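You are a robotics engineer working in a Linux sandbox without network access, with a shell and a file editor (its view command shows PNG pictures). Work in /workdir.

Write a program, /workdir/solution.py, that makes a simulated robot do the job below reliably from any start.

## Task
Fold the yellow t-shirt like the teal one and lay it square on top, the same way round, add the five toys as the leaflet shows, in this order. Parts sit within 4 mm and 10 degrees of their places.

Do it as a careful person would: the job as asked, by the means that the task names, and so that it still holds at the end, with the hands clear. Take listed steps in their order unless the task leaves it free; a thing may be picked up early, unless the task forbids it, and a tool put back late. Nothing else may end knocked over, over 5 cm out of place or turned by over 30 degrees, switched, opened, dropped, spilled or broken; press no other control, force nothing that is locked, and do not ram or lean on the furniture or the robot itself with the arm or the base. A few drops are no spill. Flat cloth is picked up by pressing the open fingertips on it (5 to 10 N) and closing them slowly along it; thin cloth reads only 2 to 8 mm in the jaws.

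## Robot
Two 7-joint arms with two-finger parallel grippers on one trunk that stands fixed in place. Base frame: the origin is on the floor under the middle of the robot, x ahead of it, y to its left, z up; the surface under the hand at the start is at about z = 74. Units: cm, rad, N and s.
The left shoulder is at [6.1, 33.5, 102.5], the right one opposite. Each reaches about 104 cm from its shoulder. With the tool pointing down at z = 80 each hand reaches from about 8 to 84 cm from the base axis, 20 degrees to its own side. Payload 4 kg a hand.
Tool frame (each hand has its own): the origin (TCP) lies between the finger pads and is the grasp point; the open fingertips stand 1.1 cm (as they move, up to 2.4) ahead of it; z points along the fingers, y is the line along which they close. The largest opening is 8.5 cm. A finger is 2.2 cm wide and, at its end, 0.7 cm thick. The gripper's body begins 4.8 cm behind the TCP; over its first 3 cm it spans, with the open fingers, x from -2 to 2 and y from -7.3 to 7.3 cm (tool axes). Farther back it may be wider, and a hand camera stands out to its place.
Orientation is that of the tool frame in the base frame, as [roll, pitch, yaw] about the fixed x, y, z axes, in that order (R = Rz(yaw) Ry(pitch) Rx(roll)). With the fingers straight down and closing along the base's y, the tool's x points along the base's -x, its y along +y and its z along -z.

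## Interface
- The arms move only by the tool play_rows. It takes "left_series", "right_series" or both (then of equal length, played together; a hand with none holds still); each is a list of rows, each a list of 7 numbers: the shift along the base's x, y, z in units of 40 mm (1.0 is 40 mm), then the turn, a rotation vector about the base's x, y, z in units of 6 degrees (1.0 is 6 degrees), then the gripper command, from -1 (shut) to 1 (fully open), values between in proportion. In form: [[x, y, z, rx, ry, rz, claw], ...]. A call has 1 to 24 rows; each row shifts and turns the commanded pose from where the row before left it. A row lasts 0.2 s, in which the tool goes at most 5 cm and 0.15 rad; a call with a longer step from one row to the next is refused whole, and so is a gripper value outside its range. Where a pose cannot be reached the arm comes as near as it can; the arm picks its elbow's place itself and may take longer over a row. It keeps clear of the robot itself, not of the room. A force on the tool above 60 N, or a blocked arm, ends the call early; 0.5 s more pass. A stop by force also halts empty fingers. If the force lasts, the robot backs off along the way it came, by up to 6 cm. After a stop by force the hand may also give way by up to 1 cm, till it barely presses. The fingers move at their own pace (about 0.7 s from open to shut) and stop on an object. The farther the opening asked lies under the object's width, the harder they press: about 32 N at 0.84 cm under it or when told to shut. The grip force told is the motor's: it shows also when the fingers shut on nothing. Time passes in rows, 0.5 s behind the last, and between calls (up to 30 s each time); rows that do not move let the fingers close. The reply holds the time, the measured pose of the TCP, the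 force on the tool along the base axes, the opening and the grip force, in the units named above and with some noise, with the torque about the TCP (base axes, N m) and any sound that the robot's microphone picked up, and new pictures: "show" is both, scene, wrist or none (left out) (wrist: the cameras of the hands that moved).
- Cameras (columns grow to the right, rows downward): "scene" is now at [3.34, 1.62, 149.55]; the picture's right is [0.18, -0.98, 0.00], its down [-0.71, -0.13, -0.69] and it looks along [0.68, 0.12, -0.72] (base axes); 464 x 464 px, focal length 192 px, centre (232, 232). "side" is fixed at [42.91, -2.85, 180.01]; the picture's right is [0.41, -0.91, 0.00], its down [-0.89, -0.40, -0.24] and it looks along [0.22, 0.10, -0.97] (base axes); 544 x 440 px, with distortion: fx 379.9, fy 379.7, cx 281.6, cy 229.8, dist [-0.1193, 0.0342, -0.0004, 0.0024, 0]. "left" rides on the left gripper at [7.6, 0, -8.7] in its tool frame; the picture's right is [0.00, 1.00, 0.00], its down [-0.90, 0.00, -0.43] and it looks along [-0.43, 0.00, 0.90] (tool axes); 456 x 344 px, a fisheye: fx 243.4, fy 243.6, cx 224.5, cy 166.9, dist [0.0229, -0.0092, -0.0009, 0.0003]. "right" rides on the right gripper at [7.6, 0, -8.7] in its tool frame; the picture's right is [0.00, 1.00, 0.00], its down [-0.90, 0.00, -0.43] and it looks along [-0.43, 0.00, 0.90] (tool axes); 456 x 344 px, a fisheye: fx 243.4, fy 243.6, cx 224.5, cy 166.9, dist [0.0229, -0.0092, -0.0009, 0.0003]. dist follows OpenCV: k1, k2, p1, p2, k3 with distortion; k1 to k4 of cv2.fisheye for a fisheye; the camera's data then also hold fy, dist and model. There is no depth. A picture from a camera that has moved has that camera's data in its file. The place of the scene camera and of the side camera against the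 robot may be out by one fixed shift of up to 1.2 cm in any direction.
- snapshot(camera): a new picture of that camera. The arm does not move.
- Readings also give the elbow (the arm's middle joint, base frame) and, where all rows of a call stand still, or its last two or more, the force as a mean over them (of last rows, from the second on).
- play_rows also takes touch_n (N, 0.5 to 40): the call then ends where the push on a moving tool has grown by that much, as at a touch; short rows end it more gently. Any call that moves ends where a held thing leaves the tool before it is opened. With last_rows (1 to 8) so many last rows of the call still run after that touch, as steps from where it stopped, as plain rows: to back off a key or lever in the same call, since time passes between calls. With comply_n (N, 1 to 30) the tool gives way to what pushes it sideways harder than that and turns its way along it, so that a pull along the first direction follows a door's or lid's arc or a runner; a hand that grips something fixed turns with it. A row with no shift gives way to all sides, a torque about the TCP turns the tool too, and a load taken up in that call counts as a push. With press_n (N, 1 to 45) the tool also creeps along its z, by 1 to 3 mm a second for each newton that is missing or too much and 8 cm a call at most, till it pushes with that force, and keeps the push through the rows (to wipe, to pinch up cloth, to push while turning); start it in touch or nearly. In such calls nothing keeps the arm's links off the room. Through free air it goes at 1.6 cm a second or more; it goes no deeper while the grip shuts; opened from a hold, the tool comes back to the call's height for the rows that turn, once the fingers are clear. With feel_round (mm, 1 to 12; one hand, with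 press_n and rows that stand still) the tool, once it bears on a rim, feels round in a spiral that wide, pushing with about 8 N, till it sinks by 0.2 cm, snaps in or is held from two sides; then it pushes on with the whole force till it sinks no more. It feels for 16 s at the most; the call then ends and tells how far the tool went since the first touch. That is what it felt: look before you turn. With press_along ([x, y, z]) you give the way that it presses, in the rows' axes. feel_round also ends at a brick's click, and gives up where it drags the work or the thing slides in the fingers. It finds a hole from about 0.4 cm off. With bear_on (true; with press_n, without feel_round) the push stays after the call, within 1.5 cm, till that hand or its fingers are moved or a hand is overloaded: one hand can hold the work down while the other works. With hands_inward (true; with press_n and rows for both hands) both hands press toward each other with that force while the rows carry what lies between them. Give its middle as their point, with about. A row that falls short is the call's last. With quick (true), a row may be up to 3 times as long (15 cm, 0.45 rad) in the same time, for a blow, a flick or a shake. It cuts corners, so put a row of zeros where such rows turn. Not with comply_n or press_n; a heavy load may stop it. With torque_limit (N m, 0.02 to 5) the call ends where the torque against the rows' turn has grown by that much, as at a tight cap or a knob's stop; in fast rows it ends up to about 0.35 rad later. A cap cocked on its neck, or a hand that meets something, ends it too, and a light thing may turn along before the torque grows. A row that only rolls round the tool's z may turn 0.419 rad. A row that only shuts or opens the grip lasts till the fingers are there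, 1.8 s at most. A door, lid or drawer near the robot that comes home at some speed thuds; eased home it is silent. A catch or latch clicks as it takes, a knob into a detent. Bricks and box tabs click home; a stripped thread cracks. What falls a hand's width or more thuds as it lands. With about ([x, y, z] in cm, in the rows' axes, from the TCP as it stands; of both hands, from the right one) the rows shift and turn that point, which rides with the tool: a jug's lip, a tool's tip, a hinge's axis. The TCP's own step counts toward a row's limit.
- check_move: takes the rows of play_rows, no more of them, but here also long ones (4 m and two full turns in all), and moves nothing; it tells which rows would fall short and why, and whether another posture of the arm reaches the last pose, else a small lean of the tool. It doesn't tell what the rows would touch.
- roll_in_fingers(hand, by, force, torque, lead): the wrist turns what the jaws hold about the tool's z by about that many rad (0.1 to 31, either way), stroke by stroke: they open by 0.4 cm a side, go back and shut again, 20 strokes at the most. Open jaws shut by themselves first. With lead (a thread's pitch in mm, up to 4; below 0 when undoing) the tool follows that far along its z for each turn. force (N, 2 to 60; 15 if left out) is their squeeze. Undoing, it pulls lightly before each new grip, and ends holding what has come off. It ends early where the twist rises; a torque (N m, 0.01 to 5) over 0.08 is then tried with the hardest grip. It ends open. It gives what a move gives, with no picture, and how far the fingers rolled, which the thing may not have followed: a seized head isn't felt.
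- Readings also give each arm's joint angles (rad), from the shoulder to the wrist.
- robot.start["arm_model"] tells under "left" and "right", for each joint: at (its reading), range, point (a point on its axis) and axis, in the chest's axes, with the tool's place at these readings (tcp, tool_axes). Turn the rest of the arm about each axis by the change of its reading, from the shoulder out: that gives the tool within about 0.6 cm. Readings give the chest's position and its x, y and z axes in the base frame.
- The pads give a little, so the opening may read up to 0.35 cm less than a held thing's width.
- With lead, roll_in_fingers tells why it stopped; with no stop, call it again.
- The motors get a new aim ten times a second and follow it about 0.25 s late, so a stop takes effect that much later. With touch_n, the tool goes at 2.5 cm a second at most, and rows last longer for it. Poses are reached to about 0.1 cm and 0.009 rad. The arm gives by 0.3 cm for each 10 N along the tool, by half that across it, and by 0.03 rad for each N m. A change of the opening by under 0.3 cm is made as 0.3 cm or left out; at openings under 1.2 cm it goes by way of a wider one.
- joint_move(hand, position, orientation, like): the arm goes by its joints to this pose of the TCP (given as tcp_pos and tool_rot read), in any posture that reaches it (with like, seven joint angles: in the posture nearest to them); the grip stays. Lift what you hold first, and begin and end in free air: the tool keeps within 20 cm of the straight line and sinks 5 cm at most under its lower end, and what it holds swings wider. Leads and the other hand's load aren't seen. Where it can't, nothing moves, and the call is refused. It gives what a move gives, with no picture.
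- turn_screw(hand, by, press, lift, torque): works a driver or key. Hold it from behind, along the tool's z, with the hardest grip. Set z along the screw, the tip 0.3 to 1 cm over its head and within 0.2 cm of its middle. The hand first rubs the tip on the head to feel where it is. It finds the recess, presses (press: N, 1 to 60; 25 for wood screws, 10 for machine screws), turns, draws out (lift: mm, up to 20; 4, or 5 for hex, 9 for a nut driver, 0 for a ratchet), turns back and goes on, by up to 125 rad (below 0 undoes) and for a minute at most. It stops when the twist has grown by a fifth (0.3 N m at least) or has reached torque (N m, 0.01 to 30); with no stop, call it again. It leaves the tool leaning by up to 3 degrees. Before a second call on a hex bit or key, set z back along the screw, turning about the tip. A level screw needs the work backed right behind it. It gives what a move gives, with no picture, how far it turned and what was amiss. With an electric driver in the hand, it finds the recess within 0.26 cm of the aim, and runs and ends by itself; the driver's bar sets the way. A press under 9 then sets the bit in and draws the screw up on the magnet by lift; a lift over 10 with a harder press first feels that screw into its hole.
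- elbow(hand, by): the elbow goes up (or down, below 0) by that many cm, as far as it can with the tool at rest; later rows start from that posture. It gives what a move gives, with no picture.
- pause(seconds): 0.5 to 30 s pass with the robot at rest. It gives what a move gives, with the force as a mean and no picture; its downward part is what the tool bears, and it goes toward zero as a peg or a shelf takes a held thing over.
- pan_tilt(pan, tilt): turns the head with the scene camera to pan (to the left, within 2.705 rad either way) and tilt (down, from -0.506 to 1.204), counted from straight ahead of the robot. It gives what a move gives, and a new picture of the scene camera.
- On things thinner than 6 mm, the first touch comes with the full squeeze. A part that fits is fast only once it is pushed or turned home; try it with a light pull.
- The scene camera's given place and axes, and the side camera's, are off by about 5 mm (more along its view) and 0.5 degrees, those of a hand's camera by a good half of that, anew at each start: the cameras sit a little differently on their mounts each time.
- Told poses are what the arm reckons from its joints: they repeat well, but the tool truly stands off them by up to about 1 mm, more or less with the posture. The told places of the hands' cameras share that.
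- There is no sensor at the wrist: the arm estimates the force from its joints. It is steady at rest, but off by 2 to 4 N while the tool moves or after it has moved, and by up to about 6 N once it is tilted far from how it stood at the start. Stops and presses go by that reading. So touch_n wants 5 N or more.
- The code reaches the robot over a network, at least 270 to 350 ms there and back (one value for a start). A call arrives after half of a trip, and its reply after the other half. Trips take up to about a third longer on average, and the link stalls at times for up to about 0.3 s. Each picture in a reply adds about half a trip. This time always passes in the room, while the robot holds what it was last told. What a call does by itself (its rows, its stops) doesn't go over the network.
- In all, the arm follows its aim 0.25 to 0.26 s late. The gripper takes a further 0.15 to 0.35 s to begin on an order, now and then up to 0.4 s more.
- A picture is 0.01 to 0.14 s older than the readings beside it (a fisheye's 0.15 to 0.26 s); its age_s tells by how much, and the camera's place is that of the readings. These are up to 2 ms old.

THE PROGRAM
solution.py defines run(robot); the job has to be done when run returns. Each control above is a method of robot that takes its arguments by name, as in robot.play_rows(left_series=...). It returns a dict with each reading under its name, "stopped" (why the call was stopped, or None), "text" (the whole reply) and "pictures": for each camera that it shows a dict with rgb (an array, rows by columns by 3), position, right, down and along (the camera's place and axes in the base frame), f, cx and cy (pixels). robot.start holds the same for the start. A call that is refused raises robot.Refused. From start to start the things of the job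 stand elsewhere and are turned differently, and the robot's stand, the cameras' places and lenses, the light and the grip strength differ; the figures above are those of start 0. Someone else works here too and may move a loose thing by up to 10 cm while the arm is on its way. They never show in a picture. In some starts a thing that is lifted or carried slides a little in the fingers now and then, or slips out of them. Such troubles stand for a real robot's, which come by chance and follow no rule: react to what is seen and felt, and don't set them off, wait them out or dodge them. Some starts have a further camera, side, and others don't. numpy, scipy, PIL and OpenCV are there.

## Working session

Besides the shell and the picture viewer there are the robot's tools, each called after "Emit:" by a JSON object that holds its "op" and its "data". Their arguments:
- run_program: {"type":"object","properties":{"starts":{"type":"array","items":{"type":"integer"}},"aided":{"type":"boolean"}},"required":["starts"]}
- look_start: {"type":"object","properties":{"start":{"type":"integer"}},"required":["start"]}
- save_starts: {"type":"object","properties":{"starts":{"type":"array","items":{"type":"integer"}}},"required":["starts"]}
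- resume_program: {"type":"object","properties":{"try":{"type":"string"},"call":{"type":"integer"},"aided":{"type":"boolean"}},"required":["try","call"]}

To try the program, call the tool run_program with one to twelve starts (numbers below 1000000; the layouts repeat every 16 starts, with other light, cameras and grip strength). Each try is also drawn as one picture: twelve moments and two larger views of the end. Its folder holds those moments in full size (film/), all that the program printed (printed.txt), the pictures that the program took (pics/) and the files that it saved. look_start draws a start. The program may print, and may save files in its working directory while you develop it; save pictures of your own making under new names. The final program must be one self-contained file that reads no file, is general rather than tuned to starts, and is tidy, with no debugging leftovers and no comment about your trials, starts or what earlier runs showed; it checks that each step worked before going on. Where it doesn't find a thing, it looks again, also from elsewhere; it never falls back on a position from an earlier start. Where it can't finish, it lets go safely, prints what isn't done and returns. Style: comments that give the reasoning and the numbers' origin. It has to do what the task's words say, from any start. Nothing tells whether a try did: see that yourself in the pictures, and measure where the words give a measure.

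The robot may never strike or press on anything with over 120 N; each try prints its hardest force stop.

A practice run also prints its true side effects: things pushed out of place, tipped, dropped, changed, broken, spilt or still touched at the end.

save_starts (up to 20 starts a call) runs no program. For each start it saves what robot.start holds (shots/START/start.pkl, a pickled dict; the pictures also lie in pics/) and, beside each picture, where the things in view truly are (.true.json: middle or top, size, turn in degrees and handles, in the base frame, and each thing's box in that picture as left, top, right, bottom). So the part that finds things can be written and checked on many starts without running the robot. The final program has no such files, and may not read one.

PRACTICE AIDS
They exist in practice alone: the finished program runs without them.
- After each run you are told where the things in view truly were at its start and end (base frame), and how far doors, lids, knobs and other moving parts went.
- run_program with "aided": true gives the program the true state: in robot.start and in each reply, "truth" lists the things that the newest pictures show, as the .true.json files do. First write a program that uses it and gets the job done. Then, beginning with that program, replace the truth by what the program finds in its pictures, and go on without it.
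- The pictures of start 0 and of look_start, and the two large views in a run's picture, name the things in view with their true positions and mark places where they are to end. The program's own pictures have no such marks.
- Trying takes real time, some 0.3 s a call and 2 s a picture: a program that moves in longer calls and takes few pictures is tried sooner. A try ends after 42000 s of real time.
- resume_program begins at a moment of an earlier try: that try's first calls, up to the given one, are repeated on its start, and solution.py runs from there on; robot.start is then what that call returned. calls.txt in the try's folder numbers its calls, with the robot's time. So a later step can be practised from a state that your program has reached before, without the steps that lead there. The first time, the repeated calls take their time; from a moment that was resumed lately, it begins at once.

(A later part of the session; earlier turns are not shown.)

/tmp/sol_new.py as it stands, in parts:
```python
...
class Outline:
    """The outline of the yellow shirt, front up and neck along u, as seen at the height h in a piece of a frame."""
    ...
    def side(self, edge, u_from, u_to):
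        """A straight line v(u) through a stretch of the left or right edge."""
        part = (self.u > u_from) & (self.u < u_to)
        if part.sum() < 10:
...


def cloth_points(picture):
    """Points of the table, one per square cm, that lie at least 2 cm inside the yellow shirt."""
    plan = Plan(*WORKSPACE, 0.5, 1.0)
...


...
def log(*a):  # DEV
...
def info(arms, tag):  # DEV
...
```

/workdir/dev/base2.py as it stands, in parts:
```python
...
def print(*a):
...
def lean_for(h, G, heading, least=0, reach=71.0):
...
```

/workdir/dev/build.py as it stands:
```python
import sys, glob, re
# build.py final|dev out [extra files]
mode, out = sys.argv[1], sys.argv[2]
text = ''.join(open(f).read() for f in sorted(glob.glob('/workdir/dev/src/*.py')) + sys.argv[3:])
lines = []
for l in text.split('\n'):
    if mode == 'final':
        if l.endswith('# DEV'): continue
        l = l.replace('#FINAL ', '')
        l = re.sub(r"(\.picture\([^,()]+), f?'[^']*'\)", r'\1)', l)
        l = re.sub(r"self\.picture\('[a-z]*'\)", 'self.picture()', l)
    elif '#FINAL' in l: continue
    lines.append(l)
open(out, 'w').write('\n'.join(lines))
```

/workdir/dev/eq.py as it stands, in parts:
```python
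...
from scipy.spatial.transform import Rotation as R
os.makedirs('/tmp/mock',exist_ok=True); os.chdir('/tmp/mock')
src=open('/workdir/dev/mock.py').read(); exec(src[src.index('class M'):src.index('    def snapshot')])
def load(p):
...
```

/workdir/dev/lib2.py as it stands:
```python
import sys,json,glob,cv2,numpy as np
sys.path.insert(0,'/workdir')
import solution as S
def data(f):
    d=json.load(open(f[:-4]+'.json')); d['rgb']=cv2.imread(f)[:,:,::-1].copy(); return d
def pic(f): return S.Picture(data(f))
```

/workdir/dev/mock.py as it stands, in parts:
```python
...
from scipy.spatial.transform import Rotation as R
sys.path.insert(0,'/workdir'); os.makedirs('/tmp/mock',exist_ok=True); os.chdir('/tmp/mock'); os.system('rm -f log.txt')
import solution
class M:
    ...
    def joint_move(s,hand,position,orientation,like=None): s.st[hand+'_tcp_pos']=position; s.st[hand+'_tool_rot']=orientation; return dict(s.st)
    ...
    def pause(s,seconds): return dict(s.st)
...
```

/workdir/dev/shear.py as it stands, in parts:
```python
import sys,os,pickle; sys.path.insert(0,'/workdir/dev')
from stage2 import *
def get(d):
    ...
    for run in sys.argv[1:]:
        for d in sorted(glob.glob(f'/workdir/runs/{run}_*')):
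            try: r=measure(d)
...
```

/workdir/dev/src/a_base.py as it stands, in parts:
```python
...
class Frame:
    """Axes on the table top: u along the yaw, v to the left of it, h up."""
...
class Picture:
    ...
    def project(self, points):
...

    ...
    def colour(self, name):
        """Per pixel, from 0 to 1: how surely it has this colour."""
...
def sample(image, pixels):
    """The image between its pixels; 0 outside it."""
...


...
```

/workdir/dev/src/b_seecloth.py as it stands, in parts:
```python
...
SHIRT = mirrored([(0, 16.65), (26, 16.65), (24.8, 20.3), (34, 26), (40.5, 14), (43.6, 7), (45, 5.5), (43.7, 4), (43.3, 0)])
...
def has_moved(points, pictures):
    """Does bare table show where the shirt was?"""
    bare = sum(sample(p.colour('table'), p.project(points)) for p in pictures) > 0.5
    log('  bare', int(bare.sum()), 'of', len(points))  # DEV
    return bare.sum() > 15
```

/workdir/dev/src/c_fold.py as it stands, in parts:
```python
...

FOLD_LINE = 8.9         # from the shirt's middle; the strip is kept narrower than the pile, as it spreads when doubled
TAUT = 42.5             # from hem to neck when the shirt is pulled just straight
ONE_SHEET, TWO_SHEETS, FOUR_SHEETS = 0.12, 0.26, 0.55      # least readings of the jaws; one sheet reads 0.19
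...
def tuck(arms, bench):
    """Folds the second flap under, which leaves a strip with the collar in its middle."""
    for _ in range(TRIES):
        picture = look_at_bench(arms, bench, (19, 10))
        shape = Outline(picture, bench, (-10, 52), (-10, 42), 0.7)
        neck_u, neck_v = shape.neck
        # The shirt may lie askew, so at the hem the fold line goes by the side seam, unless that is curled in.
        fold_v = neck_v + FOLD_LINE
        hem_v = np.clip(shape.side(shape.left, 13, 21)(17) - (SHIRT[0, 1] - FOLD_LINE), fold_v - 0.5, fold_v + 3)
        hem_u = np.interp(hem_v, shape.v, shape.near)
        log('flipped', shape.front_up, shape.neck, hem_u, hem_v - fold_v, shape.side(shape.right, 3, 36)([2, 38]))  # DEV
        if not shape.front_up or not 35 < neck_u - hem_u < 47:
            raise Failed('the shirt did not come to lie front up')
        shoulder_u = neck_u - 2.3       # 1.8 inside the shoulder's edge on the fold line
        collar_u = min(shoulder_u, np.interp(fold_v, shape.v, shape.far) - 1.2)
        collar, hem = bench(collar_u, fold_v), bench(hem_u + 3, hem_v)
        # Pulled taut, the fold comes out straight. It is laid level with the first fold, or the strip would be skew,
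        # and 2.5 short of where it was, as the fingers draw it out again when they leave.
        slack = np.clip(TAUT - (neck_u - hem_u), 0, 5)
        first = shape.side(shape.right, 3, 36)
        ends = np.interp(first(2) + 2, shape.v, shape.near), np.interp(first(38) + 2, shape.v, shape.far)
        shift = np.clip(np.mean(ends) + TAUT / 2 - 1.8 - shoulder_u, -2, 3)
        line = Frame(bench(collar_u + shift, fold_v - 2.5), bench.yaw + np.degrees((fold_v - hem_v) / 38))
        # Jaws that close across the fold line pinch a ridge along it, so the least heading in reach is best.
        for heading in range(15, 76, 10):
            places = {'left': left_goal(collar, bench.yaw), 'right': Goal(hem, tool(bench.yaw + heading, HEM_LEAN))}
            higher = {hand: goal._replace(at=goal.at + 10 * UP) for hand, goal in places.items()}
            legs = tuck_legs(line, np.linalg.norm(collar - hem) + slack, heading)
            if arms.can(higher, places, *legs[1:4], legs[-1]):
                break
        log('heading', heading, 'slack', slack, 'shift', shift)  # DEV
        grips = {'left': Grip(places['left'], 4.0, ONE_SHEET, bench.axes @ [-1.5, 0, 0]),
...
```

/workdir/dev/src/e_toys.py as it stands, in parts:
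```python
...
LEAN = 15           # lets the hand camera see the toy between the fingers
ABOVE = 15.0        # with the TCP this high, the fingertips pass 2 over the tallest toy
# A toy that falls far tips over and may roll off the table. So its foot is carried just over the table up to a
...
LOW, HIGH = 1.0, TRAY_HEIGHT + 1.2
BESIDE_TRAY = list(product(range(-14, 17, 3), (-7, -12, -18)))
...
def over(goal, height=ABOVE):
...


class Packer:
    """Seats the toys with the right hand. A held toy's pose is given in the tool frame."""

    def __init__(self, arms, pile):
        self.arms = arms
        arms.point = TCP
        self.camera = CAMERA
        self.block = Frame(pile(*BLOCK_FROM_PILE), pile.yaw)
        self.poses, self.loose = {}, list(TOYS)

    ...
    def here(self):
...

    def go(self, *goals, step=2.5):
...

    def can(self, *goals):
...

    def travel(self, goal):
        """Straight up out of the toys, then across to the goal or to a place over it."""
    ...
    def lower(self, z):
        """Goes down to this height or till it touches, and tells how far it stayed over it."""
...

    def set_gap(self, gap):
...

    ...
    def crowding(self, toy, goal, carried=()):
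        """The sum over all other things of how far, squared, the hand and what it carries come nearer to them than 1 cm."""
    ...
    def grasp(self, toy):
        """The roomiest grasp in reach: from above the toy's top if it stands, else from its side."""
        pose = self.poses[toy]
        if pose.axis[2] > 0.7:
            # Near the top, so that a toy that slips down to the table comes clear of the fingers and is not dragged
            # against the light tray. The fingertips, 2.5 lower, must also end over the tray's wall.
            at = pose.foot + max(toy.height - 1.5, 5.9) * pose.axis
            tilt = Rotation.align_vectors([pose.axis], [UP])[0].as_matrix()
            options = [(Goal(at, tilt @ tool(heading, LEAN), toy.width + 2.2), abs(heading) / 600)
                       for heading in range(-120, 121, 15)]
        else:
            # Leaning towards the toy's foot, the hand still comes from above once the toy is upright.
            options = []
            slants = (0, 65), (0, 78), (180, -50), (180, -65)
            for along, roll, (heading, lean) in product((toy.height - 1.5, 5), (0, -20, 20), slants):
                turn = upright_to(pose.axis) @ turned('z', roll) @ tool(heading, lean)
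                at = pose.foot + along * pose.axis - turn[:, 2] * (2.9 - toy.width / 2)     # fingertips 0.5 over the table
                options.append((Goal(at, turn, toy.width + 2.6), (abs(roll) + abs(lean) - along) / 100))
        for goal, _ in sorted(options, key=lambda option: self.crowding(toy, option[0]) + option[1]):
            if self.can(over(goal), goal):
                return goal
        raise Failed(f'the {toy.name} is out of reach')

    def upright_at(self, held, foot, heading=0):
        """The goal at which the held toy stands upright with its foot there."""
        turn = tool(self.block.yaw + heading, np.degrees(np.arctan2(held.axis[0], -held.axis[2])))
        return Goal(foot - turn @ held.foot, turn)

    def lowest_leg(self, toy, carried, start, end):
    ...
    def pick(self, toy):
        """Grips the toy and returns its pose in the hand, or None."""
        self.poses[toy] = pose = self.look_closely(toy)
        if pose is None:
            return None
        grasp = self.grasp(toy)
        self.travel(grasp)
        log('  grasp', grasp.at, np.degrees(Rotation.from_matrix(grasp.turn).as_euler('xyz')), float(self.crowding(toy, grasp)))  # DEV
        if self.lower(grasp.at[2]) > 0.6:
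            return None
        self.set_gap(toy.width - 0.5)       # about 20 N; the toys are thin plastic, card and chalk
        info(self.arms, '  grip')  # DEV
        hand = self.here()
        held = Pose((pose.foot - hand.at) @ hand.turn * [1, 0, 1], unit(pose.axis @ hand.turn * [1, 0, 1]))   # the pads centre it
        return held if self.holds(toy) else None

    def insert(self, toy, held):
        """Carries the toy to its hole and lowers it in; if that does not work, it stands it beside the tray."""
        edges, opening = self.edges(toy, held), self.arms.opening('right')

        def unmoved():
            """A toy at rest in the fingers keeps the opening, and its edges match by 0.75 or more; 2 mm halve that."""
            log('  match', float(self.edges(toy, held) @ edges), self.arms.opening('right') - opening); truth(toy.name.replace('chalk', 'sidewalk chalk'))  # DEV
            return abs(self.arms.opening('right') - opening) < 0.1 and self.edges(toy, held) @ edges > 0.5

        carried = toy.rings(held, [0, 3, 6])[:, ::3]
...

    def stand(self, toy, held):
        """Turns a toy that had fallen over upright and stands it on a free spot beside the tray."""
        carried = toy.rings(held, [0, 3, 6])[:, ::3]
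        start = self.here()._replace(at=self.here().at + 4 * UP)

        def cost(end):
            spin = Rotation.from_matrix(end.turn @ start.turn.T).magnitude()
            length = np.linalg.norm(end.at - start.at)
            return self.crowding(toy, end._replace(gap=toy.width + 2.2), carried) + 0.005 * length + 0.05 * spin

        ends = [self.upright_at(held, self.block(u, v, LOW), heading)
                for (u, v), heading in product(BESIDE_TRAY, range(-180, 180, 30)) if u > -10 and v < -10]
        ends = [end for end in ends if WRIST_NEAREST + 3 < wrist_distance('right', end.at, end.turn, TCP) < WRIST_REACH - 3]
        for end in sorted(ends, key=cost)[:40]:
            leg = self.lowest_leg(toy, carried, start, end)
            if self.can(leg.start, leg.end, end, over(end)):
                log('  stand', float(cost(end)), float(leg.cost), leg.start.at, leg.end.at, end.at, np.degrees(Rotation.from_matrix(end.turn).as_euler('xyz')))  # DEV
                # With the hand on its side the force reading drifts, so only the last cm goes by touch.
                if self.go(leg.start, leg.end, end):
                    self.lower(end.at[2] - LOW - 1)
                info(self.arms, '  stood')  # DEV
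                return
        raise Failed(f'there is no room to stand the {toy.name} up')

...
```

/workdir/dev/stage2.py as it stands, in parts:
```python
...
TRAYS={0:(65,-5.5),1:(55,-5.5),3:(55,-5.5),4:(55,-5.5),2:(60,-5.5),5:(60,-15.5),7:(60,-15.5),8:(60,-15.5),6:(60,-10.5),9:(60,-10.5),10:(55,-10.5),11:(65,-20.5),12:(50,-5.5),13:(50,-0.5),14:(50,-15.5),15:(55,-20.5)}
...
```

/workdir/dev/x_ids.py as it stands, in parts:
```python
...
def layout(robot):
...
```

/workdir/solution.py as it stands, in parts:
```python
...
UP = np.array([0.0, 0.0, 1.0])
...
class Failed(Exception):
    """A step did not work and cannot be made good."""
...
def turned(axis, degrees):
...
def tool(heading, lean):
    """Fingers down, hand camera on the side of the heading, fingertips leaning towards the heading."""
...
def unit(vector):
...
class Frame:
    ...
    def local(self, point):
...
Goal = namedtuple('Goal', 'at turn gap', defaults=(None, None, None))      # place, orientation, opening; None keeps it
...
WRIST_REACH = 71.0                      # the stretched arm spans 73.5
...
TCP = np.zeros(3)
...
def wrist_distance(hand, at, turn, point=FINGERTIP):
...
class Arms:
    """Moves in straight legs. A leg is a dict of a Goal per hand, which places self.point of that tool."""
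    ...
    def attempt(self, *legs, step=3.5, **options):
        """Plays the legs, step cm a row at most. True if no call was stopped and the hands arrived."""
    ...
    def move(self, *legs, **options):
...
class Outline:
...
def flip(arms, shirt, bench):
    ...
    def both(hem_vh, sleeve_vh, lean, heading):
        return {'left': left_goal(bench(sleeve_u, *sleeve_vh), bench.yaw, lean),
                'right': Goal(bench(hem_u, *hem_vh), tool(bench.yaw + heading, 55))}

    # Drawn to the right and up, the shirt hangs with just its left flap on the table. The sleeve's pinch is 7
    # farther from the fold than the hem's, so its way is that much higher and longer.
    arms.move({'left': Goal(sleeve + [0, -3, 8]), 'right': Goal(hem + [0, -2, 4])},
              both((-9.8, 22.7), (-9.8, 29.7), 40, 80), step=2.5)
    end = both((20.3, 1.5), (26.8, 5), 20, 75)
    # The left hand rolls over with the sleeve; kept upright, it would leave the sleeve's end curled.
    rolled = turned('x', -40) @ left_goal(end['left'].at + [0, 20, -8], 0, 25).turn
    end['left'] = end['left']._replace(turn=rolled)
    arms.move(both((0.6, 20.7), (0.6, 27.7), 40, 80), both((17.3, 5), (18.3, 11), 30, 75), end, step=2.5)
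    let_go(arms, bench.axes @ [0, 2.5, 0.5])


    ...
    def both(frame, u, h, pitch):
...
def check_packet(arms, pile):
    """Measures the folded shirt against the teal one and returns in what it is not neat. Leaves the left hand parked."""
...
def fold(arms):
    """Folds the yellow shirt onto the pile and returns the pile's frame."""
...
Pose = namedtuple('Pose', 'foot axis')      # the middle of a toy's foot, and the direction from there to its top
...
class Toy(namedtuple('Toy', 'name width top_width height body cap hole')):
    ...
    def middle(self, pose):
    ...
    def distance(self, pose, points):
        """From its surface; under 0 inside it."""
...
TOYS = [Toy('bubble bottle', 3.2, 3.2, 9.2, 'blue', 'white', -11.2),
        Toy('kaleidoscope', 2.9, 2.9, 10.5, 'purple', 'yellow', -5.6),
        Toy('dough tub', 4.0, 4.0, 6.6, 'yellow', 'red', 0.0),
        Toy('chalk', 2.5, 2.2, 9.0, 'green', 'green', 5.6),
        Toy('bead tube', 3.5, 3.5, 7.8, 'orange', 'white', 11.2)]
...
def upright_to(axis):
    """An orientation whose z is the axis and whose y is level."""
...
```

```bash
cd /workdir; cat > /tmp/t2.py <<'EOF'
import sys; sys.path.insert(0,'/workdir/dev')
from shear import *
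rows=[]
for run in ('017','018','019'):
  for d in sorted(glob.glob(f'/workdir/runs/{run}_*')):
    n=int(d.split('start')[1]); t=TRAYS[n%16]; pile=S.Frame((t[0]-0.1,t[1]+3.2)); P=get(d)
    if P['end'] is None: continue
    bench=S.Frame((max(pile.origin[0]-17,46.5),pile.origin[1]+21.5))
    s=S.Outline(P['flip'],bench,(-10,52),(-10,42),0.7); nu,nv=s.neck; fv=nv+8.9
    hv0=s.side(s.left,13,21)(17)-7.75; hv=np.clip(hv0,fv-0.5,fv+3); hu=np.interp(hv,s.v,s.near); first=s.side(s.right,3,36)
    ends=np.interp(first(2)+2,s.v,s.near),np.interp(first(38)+2,s.v,s.far); shift=np.clip(np.mean(ends)+42.5/2-1.8-(nu-2.3),-2,3)
    t=S.Outline(P['tuck'],bench,(-10,52),(-12,36),0.9); L,R=(t.side(e,t.neck[0]-33,t.neck[0]-5) for e in (t.left,t.right)); M=(L+R)/2
    sh=np.interp(nu-4,s.u,s.right)
    r=dict(lay=n%16,nu=nu,nv=nv,dhem=hv0-fv,hu=hu,ln=nu-hu,shift=shift,wc=fv-first(38),wh=hv-first(2),Rc=first(38),Rh=first(2),dRc=R(38)-first(38),dRh=R(2)-first(2),dLc=L(38)-fv,dLh=L(2)-hv,dnv=t.neck[1]-nv,dnu=t.neck[0]-nu,off=t.neck[1]-M(t.neck[0]))
    if not rows: print(' '*8+' '.join(f'{k[:5]:>5}' for k in r))
    rows.append(r); print(run,f'{n:4}',' '.join(f'{v:5.1f}' for v in r.values()))
K=list(rows[0]); A=np.array([[r[k] for k in K] for r in rows]); print('mean    ',' '.join(f'{v:5.1f}' for v in A.mean(0))); print('sd      ',' '.join(f'{v:5.1f}' for v in A.std(0)))
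for e in ('dRc','dnv','off'): print(f'{e:8}',' '.join(f'{v:5.2f}' for v in np.corrcoef(A.T)[K.index(e)]))
EOF
python3 /tmp/t2.py
```

```text
          lay    nu    nv  dhem    hu    ln shift    wc    wh    Rc    Rh   dRc   dRh   dLc   dLh   dnv   dnu   off
017  112   0.0  39.7   6.6   0.3  -1.0  40.7   0.4  17.2  15.7  -1.7   0.2  -0.5  -2.4  -0.8  -1.4  -0.6  -0.3  -0.3
017  113   1.0  39.9   7.4   0.5  -0.6  40.5   0.1  18.1  16.5  -1.8   0.3   0.3  -0.8  -1.2  -1.0  -0.4  -0.6   0.2
017  114   2.0  40.6   7.2   0.0  -0.2  40.8   0.5  17.5  17.0  -1.3  -0.8   1.7   0.6   2.6   0.7   2.2  -2.5  -0.2
017  115   3.0  40.0   7.8   0.1  -0.4  40.4   0.5  17.4  15.4  -0.7   1.4   0.3  -1.7  -1.1  -0.5  -0.4  -0.0  -0.2
017  117   5.0  40.3   7.4   0.1   0.2  40.1   0.6  18.0  15.8  -1.7   0.6   0.7  -1.1  -0.7  -1.2  -0.2   0.2  -0.1
017  119   7.0  40.3   8.4  -1.7  -0.0  40.3   0.6  18.6  18.0  -1.3  -1.2   1.1  -0.4  -1.2  -1.5  -0.8  -0.1  -0.4
017  120   8.0  40.9   8.2  -0.7   0.2  40.7   0.7  17.9  16.7  -0.8  -0.1   0.7  -1.2  -1.1  -0.6  -0.2   0.0   0.0
017  123  11.0  39.0   6.6  -0.6  -1.0  40.0  -0.2  17.6  15.7  -2.1  -0.7   0.4  -1.7  -0.5  -0.6  -0.4  -1.5  -0.4
017  124  12.0  40.8   7.4   0.7  -1.0  41.8  -0.3  18.3  17.6  -2.0  -0.6   1.1  -0.9  -0.6  -1.8  -0.2  -0.8  -0.2
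017  125  13.0  39.2   7.6  -0.3  -1.2  40.4   0.6  18.3  17.4  -1.8  -1.2   1.2  -0.2  -0.8  -1.4  -0.2  -0.6  -0.1
017  126  14.0  40.4   7.6   0.0  -0.4  40.8   0.4  17.9  16.9  -1.4  -0.4   0.9  -0.6  -0.8  -0.5  -0.0  -0.5  -0.0
017  127  15.0  39.6   6.8   0.9  -0.6  40.2   0.2  17.2  17.0  -1.5  -0.3  -0.7  -0.6  -0.8  -1.5  -0.2  -0.8   0.3
018  112   0.0  40.4   7.8   0.0  -1.0  41.4  -0.1  18.2  16.4  -1.5   0.4  -0.0  -2.0  -0.9  -2.2  -0.0  -0.6   0.7
018  113   1.0  40.4   8.0  -0.5  -0.2  40.6   0.4  17.9  16.3  -1.0   0.1   0.6  -1.1  -0.8  -1.2  -0.4  -0.3  -0.3
018  114   2.0  41.0   7.8   0.0  -0.2  41.2  -0.1  18.6  17.1  -1.9  -0.4   1.0  -0.9  -0.8  -0.8  -0.6  -0.8  -0.3
018  115   3.0  40.1   8.2  -0.7  -0.4  40.5   0.8  18.1  16.1  -1.0   0.5   0.4  -1.5  -1.1  -0.8  -0.4   0.0   0.0
018  117   5.0  40.2   7.8  -0.3  -0.4  40.6   0.3  18.2  15.9  -1.5   0.5   1.2  -2.3  -0.6  -1.3  -0.0  -0.5  -0.1
018  119   7.0  39.9   7.4   0.3  -0.8  40.7   0.4  18.0  16.9  -1.7  -0.3   0.2  -1.1  -0.8  -1.8  -0.4  -0.1   0.0
018  120   8.0  40.4   7.4   0.5  -0.4  40.8   0.4  17.4  16.9  -1.1  -0.1   0.6  -1.2  -0.5  -0.7  -0.2  -0.7  -0.5
018  123  11.0  40.1   6.8   0.8  -0.5  40.6  -0.3  17.9  16.7  -2.2  -0.2   0.2  -0.4  -1.1  -1.1  -0.2  -1.4   0.3
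018  124  12.0  41.6   7.4  -0.0  -0.5  42.1  -0.3  18.0  17.1  -1.7  -0.8   1.2  -0.8  -0.2  -0.7  -0.4  -0.5  -0.8
018  125  13.0  40.1   7.2   0.1  -0.2  40.3   0.5  18.0  17.5  -1.9  -1.3   0.5   0.1  -1.0  -0.6  -0.4  -0.5  -0.0
018  126  14.0  41.2   8.6  -1.5  -0.0  41.2   0.9  17.9  18.6  -0.4  -1.6   1.0   1.0  -0.6  -1.4  -1.2   0.4  -1.4
018  127  15.0  39.7   7.0   0.0  -0.5  40.1  -0.0  17.8  16.2  -1.9  -0.2  -0.3  -1.7  -0.9  -0.9  -0.2  -1.4   0.4
019  208   0.0  40.3   7.2  -0.1  -0.8  41.1  -0.0  18.2  15.9  -2.1   0.0   1.3  -1.6  -0.1  -0.8   0.2  -1.7  -0.2
019  209   1.0  40.2   6.4   0.2  -1.5  41.7  -0.4  17.4  15.3  -2.1   0.2   0.1  -2.3  -0.8  -1.4  -0.4  -0.5  -0.3
019  210   2.0  40.6   6.8   0.4  -0.4  41.0  -0.1  18.0  17.1  -2.3  -1.0   0.4  -1.2  -0.0  -1.0   0.2  -1.0   0.1
019  212   4.0  39.9   7.0  -0.0  -0.6  40.5   0.1  17.9  16.0  -2.0  -0.2  -0.0  -1.0  -1.0  -1.2  -0.2  -0.5   0.4
019  214   6.0  39.5   8.0   0.4  -0.6  40.1   0.1  18.3  17.0  -1.4   0.3   1.8  -0.5  -0.3  -0.5   0.4  -0.9  -0.1
019  217   9.0  40.2   8.4  -1.6  -0.0  40.2   1.3  17.7  17.5  -0.4  -0.7   0.8   0.6  -0.6  -1.1  -0.8   0.7  -1.0
019  218  10.0  40.2   6.8  -0.0  -0.2  40.4   0.5  17.9  15.8  -2.2  -0.1   0.1  -1.6  -0.8  -0.9  -0.0  -0.2   0.4
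019  219  11.0  39.6   7.2   0.9  -1.2  40.8  -0.2  17.9  16.8  -1.8   0.3   0.4  -0.9  -0.7  -1.2   0.2  -0.4   0.4
019  220  12.0  39.3   8.0   0.4  -0.9  40.2   0.4  17.8  17.4  -0.9  -0.1  -0.3  -0.6  -0.7  -1.6  -0.4  -0.4   0.0
019  221  13.0  40.4   8.0  -0.9  -1.0  41.4   0.9  17.3  17.8  -0.4  -1.4   0.7   0.7  -0.3  -1.4  -0.8   0.5  -1.3
019  223  15.0  40.2   8.2   0.0  -0.7  40.8  -0.1  18.2  17.2  -1.1  -0.1   1.4  -0.9  -1.1  -1.1  -0.6  -1.2  -0.5
mean       7.6  40.2   7.5  -0.1  -0.5  40.7   0.3  17.9  16.7  -1.5  -0.3   0.6  -0.9  -0.6  -1.1  -0.2  -0.6  -0.2
sd         5.1   0.5   0.6   0.6   0.4   0.5   0.4   0.4   0.8   0.5   0.6   0.6   0.8   0.6   0.5   0.5   0.6   0.5
dRc      -0.00  0.38  0.47 -0.31  0.23  0.22  0.08  0.50  0.37  0.16 -0.25  1.00  0.39  0.44  0.41  0.28 -0.17 -0.46
dnv      -0.26 -0.05 -0.31  0.39 -0.01 -0.05 -0.21 -0.07 -0.21 -0.29  0.14  0.28 -0.02  0.79  0.56  1.00 -0.69  0.41
off      -0.21 -0.40 -0.44  0.60 -0.14 -0.32 -0.39  0.13 -0.46 -0.56  0.49 -0.46 -0.48 -0.17 -0.09  0.41 -0.35  1.00
```

```bash
cd /workdir; cat dev/x_toys.py; cat > /tmp/t3.py <<'EOF'
import sys,pickle; sys.path.insert(0,'/workdir/dev')
from stage2 import *
res=[]
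for d in sorted(glob.glob('/workdir/runs/01[0-9]_*')):
    if d.split('/')[-1][:3] in ('014','015','016'): continue
    fs=[f for f in sorted(glob.glob(d+'/pics/*.png')) if not os.path.basename(f).startswith('000') and 'scene' not in f and 'side' not in f][:11]
    for f in fs:
        p=pic(f); m=p.colour('table')>0.5; top=m.copy(); top[175:]=False; g=np.zeros_like(m); g[315:,170:290]=True
        if top.sum()<3000: continue
        v=p.hsv[...,2]; s=p.hsv[...,1]
        res.append((np.median(v[top]),np.percentile(v[top],2),np.median(s[top]),np.median(v[g]),np.percentile(v[g],90),np.median(s[g]),m[g].mean(),np.median(v[m]),np.percentile(v[m],75)))
A=np.array(res); np.set_printoptions(precision=2,suppress=True); print(len(A)); print('tabV tabV2% tabS gripV gripV90 gripS griphit medAll p75All')
for q in (0,1,10,50,90,99,100): print(q,np.percentile(A,q,axis=0))
print('2%/med',np.percentile(A[:,1]/A[:,0],[0,1,10,50])); print('grip/med',np.percentile(A[:,4]/A[:,0],[50,90,99,100])); k=A[:,6]>0.02; print(k.sum(),'hit: grip/med',np.percentile((A[:,4]/A[:,0])[k],[50,90,100]),'S ratio',np.percentile((A[:,5]/A[:,2])[k],[50,90,100]))
EOF
python3 /tmp/t3.py
```

```text
T5 = [t.name for t in TOYS]
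PLAN = {4: dict.fromkeys(T5, 'topple'), 5: dict.fromkeys(T5, 'topple'), 6: dict.fromkeys(T5, 'topple'), 9: dict.fromkeys(T5, 'topple'), 8: dict.fromkeys(T5, 'topple'),
        12: {'bubble bottle': 'miss', 'kaleidoscope': 'miss', 'dough tub': 'miss', 'chalk': 'miss', 'bead tube': 'far'}}
TODO = {}; RNG = [None]
def sabotage(self, toy, held, hole):
    kind = TODO.pop(toy.name, None); arms = self.arms
    if kind: log('  SABOTAGE', kind)
    if kind == 'topple':    # lay it down at a random free place and turn
        rng = RNG[0]; carried = toy.rings(held, [0, 3, 6])[:, ::3]; start = over(self.here(), 20)
        for _ in range(400):
            yaw = rng.uniform(-180, 180); axis = np.array([np.cos(np.radians(yaw)), np.sin(np.radians(yaw)), 0])
            foot = self.block(rng.uniform(-12, 14), rng.uniform(-22, -8), toy.width / 2 + 1) - axis * toy.height / 2
            stand = self.upright_at(held, foot, yaw + 180)
            turn = Rotation.from_rotvec(np.cross(UP, axis) * np.radians(42)).as_matrix() @ stand.turn
            goal = Goal(foot - turn @ held.foot, turn, None)
            lying = toy.rings(Pose(foot, axis), [0, 3, 6, toy.height]).reshape(-1, 3)
            if self.block.local(lying)[:, 1].max() > -4.5 or self.block.local(lying)[:, 1].min() < -26 or self.block.local(lying)[:, 0].min() < -15: continue
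            if min([o.distance(p, lying).min() for o, p in self.poses.items() if o != toy and p is not None]) < 1: continue
            if self.crowding(toy, goal._replace(gap=toy.width + 3), carried) < 0.5 and self.can(start, over(goal, 20), goal, over(goal)): break
        else: log('  no place'); return False
        self.go(start, over(goal, 20)); self.lower(goal.at[2] - 1.5); self.set_gap(toy.width + 3); self.go(over(self.here())); arms.robot.pause(seconds=3)
        return True
    if kind == 'miss': hole.at[:2] += RNG[0].permutation([0.4, -0.2])
    if kind == 'far': hole.at[:2] += [0, -1.2]
    return False
def run(robot):
    arms = Arms(robot); k = layout(robot); TODO.update(PLAN.get(k, {})); RNG[0] = np.random.default_rng(k)
    try:
        shirt, pile = locate(arms)
        pile = look_at_pile(arms, pile)
        arms.move({'left': Goal(pile(-5, 36, 25), tool(-45, 30), OPEN)})
        Packer(arms, pile).run()
        print('DONE'); info(arms, 'DONE')
    except Failed as e:
        print('FAILED', e); info(arms, 'failed'); arms.picture('scene', 'failed')
911
tabV tabV2% tabS gripV gripV90 gripS griphit medAll p75All
0 [0.32 0.13 0.29 0.07 0.08 0.02 0.   0.32 0.39]
1 [0.37 0.17 0.31 0.08 0.1  0.02 0.   0.38 0.43]
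10 [0.44 0.26 0.34 0.12 0.16 0.04 0.   0.44 0.5 ]
50 [0.56 0.38 0.4  0.19 0.25 0.1  0.   0.55 0.59]
90 [0.66 0.52 0.46 0.29 0.54 0.18 0.23 0.65 0.68]
99 [0.8  0.65 0.49 0.53 0.75 0.37 0.6  0.8  0.82]
100 [0.88 0.78 0.5  0.72 0.88 0.59 0.8  0.87 0.89]
2%/med [0.25 0.4  0.54 0.66]
grip/med [0.44 0.96 1.24 1.38]
361 hit: grip/med [0.52 0.99 1.24] S ratio [0.28 0.48 1.01]
```

```bash
cd /workdir; cat > /tmp/t4.py <<'EOF'
import sys,pickle; sys.path.insert(0,'/workdir/dev')
from stage2 import *
def rule(p,k):
    t=p.colour('table')
    if k==0: return t
    s,v=p.hsv[...,1],p.hsv[...,2]; m=t>0.5
    if k==1: return t*(v>0.6*np.percentile(np.append(v[m],0.5),75))
    if k==2: return t*(v>0.3)*(s>0.33)
    if k==3: return t*(s*v>0.6*np.percentile(np.append((s*v)[m],0.2),75))
res=[]
for d in sorted(glob.glob('/workdir/runs/01[2378-9]_*')):
    fs=[f for f in sorted(glob.glob(d+'/pics/*.png')) if not os.path.basename(f).startswith('000') and 'scene' not in f and 'side' not in f]
    pts=None
    for i,f in enumerate(fs[:-1]):
        if not f.endswith('left.png'): continue
        z=data(f)['position'][2]
        if z>108: pts=S.cloth_points(pic(f)); continue
        if pts is None or not fs[i+1].endswith('right.png') or z>97: continue
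        P=[pic(f),pic(fs[i+1])]; row=[]
        for k in range(4):
            ims=[rule(p,k) for p in P]
            c=[(sum(S.sample(np.float32(im),p.project(pts+[dx,dy,0])) for im,p in zip(ims,P))>0.5).sum() for dx,dy in ((0,0),(5,0),(-5,0),(0,5),(0,-5))]
            row+=[c[0],min(c[1:])]
        res.append(row)
A=np.array(res); print(len(A))
for q in (0,2,10,50,90,99,100): print(q,np.percentile(A,q,axis=0).round())
EOF
python3 /tmp/t4.py
```

```text
180
0 [0. 0. 0. 0. 0. 0. 0. 0.]
2 [0. 0. 0. 0. 0. 0. 0. 0.]
10 [ 0. 14.  0. 11.  0.  3.  0. 11.]
50 [ 0. 27.  0. 24.  0. 23.  0. 25.]
90 [ 0. 40.  0. 37.  0. 33.  0. 37.]
99 [45. 55.  0. 52.  0. 45.  0. 52.]
100 [49. 65.  0. 57.  0. 48.  0. 57.]
```

```bash
cd /workdir; cp solution.py dev/sol_019.py; cp dev/src/e_toys.py dev/old_e_toys_019.py; python3 - <<'EOF'
def sub(f,a,b):
    f='dev/src/'+f; s=open(f).read(); assert s.count(a)==1,(f,a,s.count(a)); open(f,'w').write(s.replace(a,b))
sub('b_seecloth.py','''    bare = sum(sample(p.colour('table'), p.project(points)) for p in pictures) > 0.5
    log('  bare', int(bare.sum()), 'of', len(points))  # DEV
    return bare.sum() > 15
''','''    bare = np.zeros(len(points), bool)
    for picture in pictures:
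        table, depth = picture.colour('table') > 0.5, picture.hsv[..., 1] * picture.hsv[..., 2]
        # In bluish light the fingers take on the table's hue, but under half its depth of colour.
        table &= depth > 0.6 * np.percentile(np.append(depth[table], 0.2), 75)
        bare |= sample(np.float32(table), picture.project(points)) > 0.5
    log('  bare', int(bare.sum()), 'of', len(points))  # DEV
    return bare.sum() > 12
''')
sub('c_fold.py','''        # The shirt may lie askew, so at the hem the fold line goes by the side seam, unless that is curled in.
        fold_v = neck_v + FOLD_LINE
        hem_v = np.clip(shape.side(shape.left, 13, 21)(17) - (SHIRT[0, 1] - FOLD_LINE), fold_v - 0.5, fold_v + 3)
        hem_u = np.interp(hem_v, shape.v, shape.near)
''','''        # The shirt may lie askew, so at the hem the second fold goes by the first one.
        first = shape.side(shape.right, 3, 36)
        fold_v, hem_v = neck_v + FOLD_LINE, first(2) + STRIP
        hem_u = np.interp(hem_v, shape.v, shape.near)
''')
sub('c_fold.py','''        first = shape.side(shape.right, 3, 36)
        ends = np.interp(first(2) + 2, shape.v, shape.near), np.interp(first(38) + 2, shape.v, shape.far)
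        shift = np.clip(np.mean(ends) + TAUT / 2 - 1.8 - shoulder_u, -2, 3)
        line = Frame(bench(collar_u + shift, fold_v - 2.5), bench.yaw + np.degrees((fold_v - hem_v) / 38))
''','''        slope = (fold_v - hem_v) / (collar_u - hem_u - 3)
        ends = np.interp(first(2) + 2, shape.v, shape.near), np.interp(first(38) + 2, shape.v, shape.far)
        shift = np.clip(np.mean(ends) - slope * STRIP + TAUT / 2 - 1.8 - shoulder_u, -2.5, 2.5)
        line = Frame(bench(collar_u + shift, fold_v - 2.5), bench.yaw + np.degrees(slope))
''')
sub('c_fold.py','''FOLD_LINE = 8.9         # from the shirt's middle; the strip is kept narrower than the pile, as it spreads when doubled
''','''STRIP = 16.4            # its width; narrower than the pile, as it spreads by up to 3 when doubled
FOLD_LINE = 8.9         # from the neck's middle; the fold comes out 0.7 inside the pinch
''')
sub('e_toys.py','''            # Leaning towards the toy's foot, the hand still comes from above once the toy is upright.
            options = []
            slants = (0, 65), (0, 78), (180, -50), (180, -65)
            for along, roll, (heading, lean) in product((toy.height - 1.5, 5), (0, -20, 20), slants):
                turn = upright_to(pose.axis) @ turned('z', roll) @ tool(heading, lean)
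                at = pose.foot + along * pose.axis - turn[:, 2] * (2.9 - toy.width / 2)     # fingertips 0.5 over the table
                options.append((Goal(at, turn, toy.width + 2.6), (abs(roll) + abs(lean) - along) / 100))
        for goal, _ in sorted(options, key=lambda option: self.crowding(toy, option[0]) + option[1]):
            if self.can(over(goal), goal):
                return goal
        raise Failed(f'the {toy.name} is out of reach')
''','''            # Leaning towards the toy's foot, the hand still comes from above once the toy is upright. Any other
            # grasp only serves to lay the toy in a better place, and so counts as much as touching something.
            slants = (0, 65), (0, 78), (180, -50), (180, -65), (0, 90), (0, 115), (180, -90), (180, -115)
            options = []
            for along, roll, (heading, lean), play in product((toy.height - 1.5, 5, 2.5), (0, -20, 20), slants, (2.6, 1.4)):
                if along > 3 or abs(lean) > STEEPEST:
                    turn = upright_to(pose.axis) @ turned('z', roll) @ tool(heading, lean)
                    at = pose.foot + along * pose.axis - turn[:, 2] * (2.9 - toy.width / 2)     # fingertips 0.5 over the table
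                    cost = (abs(roll) + abs(lean) - along - 10 * play) / 100 + (abs(lean) > STEEPEST)
                    options.append((Goal(at, turn, toy.width + play), cost))
        for goal, _ in sorted(options, key=lambda option: self.crowding(toy, option[0]) + option[1]):
            if wrist_distance('right', goal.at, goal.turn, TCP) < WRIST_REACH + 2 and self.can(over(goal), goal):
                return goal
        raise Failed(f'the {toy.name} is out of reach')
''')
sub('e_toys.py','''ABOVE = 15.0 ''','''STEEPEST = 84       # with more lean, the hand that holds a toy upright would be on the table
ABOVE = 15.0 ''')
sub('e_toys.py','''        turn = tool(self.block.yaw + heading, np.degrees(np.arctan2(held.axis[0], -held.axis[2])))
        return Goal(foot - turn @ held.foot, turn)
''','''        turn = tool(self.block.yaw + heading, lean_for(held))
        return Goal(foot - turn @ held.foot, turn)

    def lying_at(self, toy, held, under, heading):
        """The goal at which the held toy lies with its middle over that place and its top towards the heading."""
        axis = turned('z', self.block.yaw + heading)[:, 0]
        turn = upright_to(axis) @ tool(0 if held.axis[0] > 0 else 180, lean_for(held))
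        return Goal(under + toy.width / 2 * UP - turn @ toy.middle(held), turn)
''')
sub('e_toys.py','''class Packer:
''','''def lean_for(held):
    """The tool's lean at which a held toy is upright."""
    return np.degrees(np.arctan2(held.axis[0], -held.axis[2]))


class Packer:
''')
sub('e_toys.py','''        if self.lower(grasp.at[2]) > 0.6:
            return None
''','''        if self.lower(grasp.at[2]) > 0.6:
            if pose.axis[2] == 0:
                self.nudge(toy)
            return None
''')
sub('e_toys.py','''    def insert(self, toy, held):
''','''    def nudge(self, toy):
        """Makes room for the fingers beside a lying toy: shut, they push on one of its ends and drag it aside."""
        pose, ways = self.poses[toy], []
        for inward, side, heading in product((pose.axis, -pose.axis), (1, -1), range(-120, 121, 30)):
            turn = tool(heading, LEAN)
            # The fingertips come down 1 clear of that end and stay 0.8 over the table.
            start = toy.middle(pose) - (toy.height / 2 + 2.2) * inward + (0.8 - toy.width / 2) * UP - 2.4 * turn[:, 2]
            path = start, start + 1.2 * inward, start + 4.2 * inward + 3 * side * np.cross(UP, inward)
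            ways.append([Goal(at, turn, 0.1) for at in path])
        for way in sorted(ways, key=lambda way: sum(self.crowding(toy, goal) for goal in way)):
            if self.can(over(self.here()), over(way[0]), *way):
                log('  nudge', [g.at.round(1).tolist() for g in way], [round(float(self.crowding(toy, g)), 1) for g in way])  # DEV
                self.go(over(self.here()))
                self.travel(way[0])
                if self.lower(way[0].at[2]) < 0.6:
                    self.arms.attempt(*({'right': goal} for goal in way[1:]), step=0.5, touch_n=8)
                self.go(over(self.here()))
                return

    def insert(self, toy, held):
''')
sub('e_toys.py','''    def stand(self, toy, held):
        """Turns a toy that had fallen over upright and stands it on a free spot beside the tray."""
''','''    def stand(self, toy, held):
        """Stands a fallen toy on a free spot beside the tray or, if the grasp does not allow that, lays it there."""
''')
sub('e_toys.py','''        ends = [self.upright_at(held, self.block(u, v, LOW), heading)
                for (u, v), heading in product(BESIDE_TRAY, range(-180, 180, 30)) if u > -10 and v < -10]
''','''        spots = [self.block(u, v, LOW) for u, v in BESIDE_TRAY if u > -10 and v < -10]
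        if abs(lean_for(held)) < STEEPEST:
            ends = [self.upright_at(held, spot, heading) for spot, heading in product(spots, range(-180, 180, 30))]
        else:       # with its top towards the robot, from where the hand can best lean over it
            ends = [self.lying_at(toy, held, spot, heading) for spot, heading in product(spots, range(105, 256, 25))]
''')
EOF
sed -n '/def stand/,/raise Failed/p' dev/src/e_toys.py | grep -v DEV
```

```text
    def stand(self, toy, held):
        """Stands a fallen toy on a free spot beside the tray or, if the grasp does not allow that, lays it there."""
        carried = toy.rings(held, [0, 3, 6])[:, ::3]
        start = self.here()._replace(at=self.here().at + 4 * UP)

        def cost(end):
            spin = Rotation.from_matrix(end.turn @ start.turn.T).magnitude()
            length = np.linalg.norm(end.at - start.at)
            return self.crowding(toy, end._replace(gap=toy.width + 2.2), carried) + 0.005 * length + 0.05 * spin

        spots = [self.block(u, v, LOW) for u, v in BESIDE_TRAY if u > -10 and v < -10]
        if abs(lean_for(held)) < STEEPEST:
            ends = [self.upright_at(held, spot, heading) for spot, heading in product(spots, range(-180, 180, 30))]
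        else:       # with its top towards the robot, from where the hand can best lean over it
            ends = [self.lying_at(toy, held, spot, heading) for spot, heading in product(spots, range(105, 256, 25))]
        ends = [end for end in ends if WRIST_NEAREST + 3 < wrist_distance('right', end.at, end.turn, TCP) < WRIST_REACH - 3]
        for end in sorted(ends, key=cost)[:40]:
            leg = self.lowest_leg(toy, carried, start, end)
            if self.can(leg.start, leg.end, end, over(end)):
                # With the hand on its side the force reading drifts, so only the last cm goes by touch.
                if self.go(leg.start, leg.end, end):
                    self.lower(end.at[2] - LOW - 1)
                return
        raise Failed(f'there is no room to stand the {toy.name} up')
```

```bash
cd /workdir; python3 - <<'EOF'
def sub(f,a,b):
    f='dev/src/'+f; s=open(f).read(); assert s.count(a)==1,(f,a,s.count(a)); open(f,'w').write(s.replace(a,b))
sub('e_toys.py','''                self.go(over(self.here()))
                self.travel(way[0])
''','''                self.travel(way[0])
''')
EOF
cat > dev/x_20.py <<'EOF'
X = dict(f1=0, f2=0)
FOLDS = {0: (0, 0), 1: (-1.5, 0), 2: (0, -1), 3: (-1.5, -1), 5: (-1.5, 0), 6: (0, -1), 7: (-1.5, -1), 9: (0, 0), 11: (-1.5, 0), 13: (0, -1), 14: (0, 0), 15: (-1.5, -1)}
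W = 'wall'
PLAN = {0: {'bead tube': (9, -7, 0), 'bubble bottle': (-8, W, 0)}, 1: {'kaleidoscope': (8, W, 180), 'bead tube': (-3, W, 0)}, 2: {'chalk': (4, W, 180), 'bead tube': (10, -14, 0)},
        3: {'dough tub': (-4, W, 0), 'chalk': (10, -9, 10)}, 5: {'bead tube': (9, W, 180), 'chalk': (-4, -9, 90)}, 6: {'chalk': (-6, W, 0), 'bead tube': (11, -8, -25)},
        7: {'dough tub': (6, W, 180), 'bead tube': (0, -8, 70)}, 9: {'chalk': (9, -10, 0), 'bead tube': (-6, -7, 180)}, 11: {'dough tub': (9, -8, 0), 'bead tube': (8, -13, -20)},
        13: {'chalk': (0, W, 0), 'bead tube': (-8, -9, 180)}, 14: {'dough tub': (-9, -7, 180), 'bead tube': (6, W, 0)}, 15: {'chalk': (6, W, 0), 'bead tube': (10, -8, 45)}}
TODO = {}
def sabotage(self, toy, held, hole):
    kind = TODO.pop(toy.name, None); arms = self.arms
    if kind is None: return False
    u, v, yaw = kind
    if v == W: v = -3.6 - toy.width / 2 - 0.35
    axis = np.array([np.cos(np.radians(yaw)), np.sin(np.radians(yaw)), 0])
    for du, dv in sorted(product(range(-8, 9, 2), (0, -3, -6) if kind[1] != W else (0,)), key=lambda d: np.hypot(*d)):
        foot = self.block(u + du, v + dv); line = foot + np.linspace(-4, toy.height + 3, 8)[:, None] * axis + 2 * UP
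        if abs(u + du) < 13 and min([9] + [o.distance(p, line).min() for o, p in self.poses.items() if o != toy and p is not None and o in self.loose]) > 3: break
    else: log('  no place'); return False
    log('  SABOTAGE', toy.name, kind, du, dv)
    goal = self.upright_at(held, foot + UP, 0)
    if not self.go(over(self.here(), 22), over(goal, 22)): return True
    self.lower(goal.at[2] - 1.3); self.set_gap(toy.width + 1.4); self.go(over(self.here()))
    start = Goal(foot - 4.5 * axis + (toy.height + 1.2) * UP - [0.6, 0, 0], tool(0, 15), 0.1)
    self.go(over(start)); self.go(start); self.go(start._replace(at=start.at + 8 * axis), step=1.5); self.go(over(self.here())); arms.robot.pause(seconds=2)
    return True
def run(robot):
    arms = Arms(robot); k = layout(robot); TODO.update(PLAN.get(k, {})); X['f1'], X['f2'] = FOLDS[k]; log(k, X)
    try:
        pile = fold(arms)
        print(X, check_packet(arms, pile))
        Packer(arms, pile).run()
        print('DONE'); info(arms, 'DONE')
    except (Failed, robot.Refused) as e:
        print('FAILED', e); info(arms, 'failed'); arms.picture('scene', 'failed')
EOF
cat > dev/mk20.py <<'EOF'
import os
os.system('python3 /workdir/dev/build.py dev /workdir/solution.py /workdir/dev/x_ids.py /workdir/dev/x_20.py')
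s=open('/workdir/solution.py').read()
def sub(a,b):
    global s; assert s.count(a)==1,a; s=s.replace(a,b)
sub("    end = both((20.3, 1.5), (26.8, 5), 20, 75)\n","    top = both((0.6, 20.7), (0.6, 27.7), 40, 80); sleeve_u += X['f1']; hem_u += X['f1']\n    end = both((20.3, 1.5), (26.8, 5), 20, 75)\n")
sub("arms.move(both((0.6, 20.7), (0.6, 27.7), 40, 80), both(","arms.move(top, both(")
sub("TAUT / 2 - 1.8 - shoulder_u","TAUT / 2 - 1.8 + X['f2'] - shoulder_u")
open('/workdir/solution.py','w').write(s)
EOF
python3 dev/mk20.py; python3 dev/lint.py solution.py | grep undefined; python3 dev/eq.py dev/sol_019.py /workdir/solution.py 2>&1 | tail -4
cat > /tmp/t5.py <<'EOF'
import sys,os,pickle,numpy as np,time
from scipy.spatial.transform import Rotation as R
sys.path.insert(0,'/workdir'); os.chdir('/tmp/mock'); os.system('rm -f log.txt')
import solution as S
src=open('/workdir/dev/mock.py').read(); exec(src[src.index('class M'):src.index('    def snapshot')])
for v,yaw,u in ((-7,0,14),(-5.5,180,0),(-5.5,0,0),(-12,90,0)):
    r=M(); r.joint_move('right',[60,-30,92],[3.14,-0.3,0]); a=S.Arms(r); a.now=dict(r.st); P=S.Packer(a,S.Frame((64.9,-2.3)))
    toy=S.TOYS[4]; P.poses={t:S.Pose(P.block(t.hole,0,0.4),S.UP) for t in S.TOYS}
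    ax=S.turned('z',yaw)[:,0]*[1,1,0]; pose=P.poses[toy]=S.Pose(P.block(u,v,1.75)-ax*3.9,ax); t=time.time()
    g=P.grasp(toy); print('grasp',g.at.round(1),g.turn[:,2].round(2),g.gap,round(P.crowding(toy,g),2),round(S.wrist_distance('right',g.at,g.turn,S.TCP)))
    P.go(g); held=S.Pose((pose.foot-g.at)@g.turn*[1,0,1],S.unit(pose.axis@g.turn*[1,0,1])); print(' lean',S.lean_for(held))
    P.stand(toy,held); h=P.here(); print(' foot',P.block.local(h.at+h.turn@held.foot).round(1),'axis',(h.turn@held.axis).round(2),'z',h.turn[:,2].round(2))
    P.nudge(toy); S.TODO[toy.name]=(0,'wall',0); S.sabotage(P,toy,S.Pose(np.array([-1.6,0,6.1]),S.unit(np.array([.26,0,-.97]))),None); print(time.time()-t)
os.system('grep -v stood log.txt')
EOF
python3 /tmp/t5.py
```

```text
  File "<frozen importlib._bootstrap_external>", line 1019, in exec_module
  File "<frozen importlib._bootstrap_external>", line 1156, in get_code
  File "<frozen importlib._bootstrap_external>", line 1214, in get_data
FileNotFoundError: [Errno 2] No such file or directory: '/tmp/mock/dev/sol_019.py'
  stand 0.13 0.01 [ 77.6 -24.7  80.9] [ 72.36 -28.35  80.9 ] [ 72.36 -28.35  77.9 ] [-180.    0.   75.]
  nudge [[72.9, -24.1, 77.1], [74.1, -24.1, 77.1], [77.1, -27.1, 77.1]] [0.1, 0.1, 0.1]
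  SABOTAGE bead tube (0, 'wall', 0) 0 0
  stand 0.14 0.14 [ 62.36 -23.2   85.54] [ 63.   -30.82  85.54] [ 63.   -30.82  81.54] [180. -78.  90.]
  nudge [[71.1, -23.8, 77.1], [69.9, -23.8, 77.1], [66.9, -26.8, 77.1]] [0.1, 0.1, 0.1]
  SABOTAGE bead tube (0, 'wall', 0) 0 0
  stand 0.11 0.13 [ 67.64 -23.2   85.54] [ 67.88 -29.7   85.54] [ 67.88 -29.7   81.54] [180. -78.   0.]
  nudge [[58.9, -23.8, 77.1], [60.1, -23.8, 77.1], [63.1, -26.8, 77.1]] [0.1, 0.1, 0.1]
  SABOTAGE bead tube (0, 'wall', 0) 0 0
  stand 0.1 0.13 [ 65.   -26.56  86.04] [ 66.   -30.58  86.04] [ 66.   -30.58  82.04] [180.  50. -90.]
  nudge [[65.3, -35.3, 77.1], [65.3, -34.1, 77.1], [62.3, -31.1, 77.1]] [0.1, 0.1, 0.1]
  SABOTAGE bead tube (0, 'wall', 0) 0 0
grasp [ 77.6 -24.7  76.9] [ 0. -0. -1.] 4.9 0.65 72
 lean -90.0
 foot [ 8.  -8.2  0.8] axis [-0.26 -0.97  0.  ] z [ 0. -0. -1.]
0.08577251434326172
grasp [ 62.4 -23.2  76.9] [ 0.21 -0.   -0.98] 6.1 7.24 51
 lean 78.00000000000001
 foot [ -2. -12.  -1.] axis [ 0. -0.  1.] z [-0.    0.98 -0.21]
0.08232808113098145
grasp [ 67.6 -23.2  76.9] [-0.21  0.   -0.98] 6.1 6.71 69
 lean 78.00000000000001
 foot [  4. -12.  -1.] axis [ 0. -0.  1.] z [ 0.98  0.   -0.21]
0.08064985275268555
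grasp [ 65.  -26.6  76.6] [-0.   -0.64 -0.77] 6.1 0.58 65
 lean -50.00000000000002
 foot [  1. -12.  -1.] axis [-0. -0.  1.] z [ 0.    0.77 -0.64]
0.08257222175598145
```

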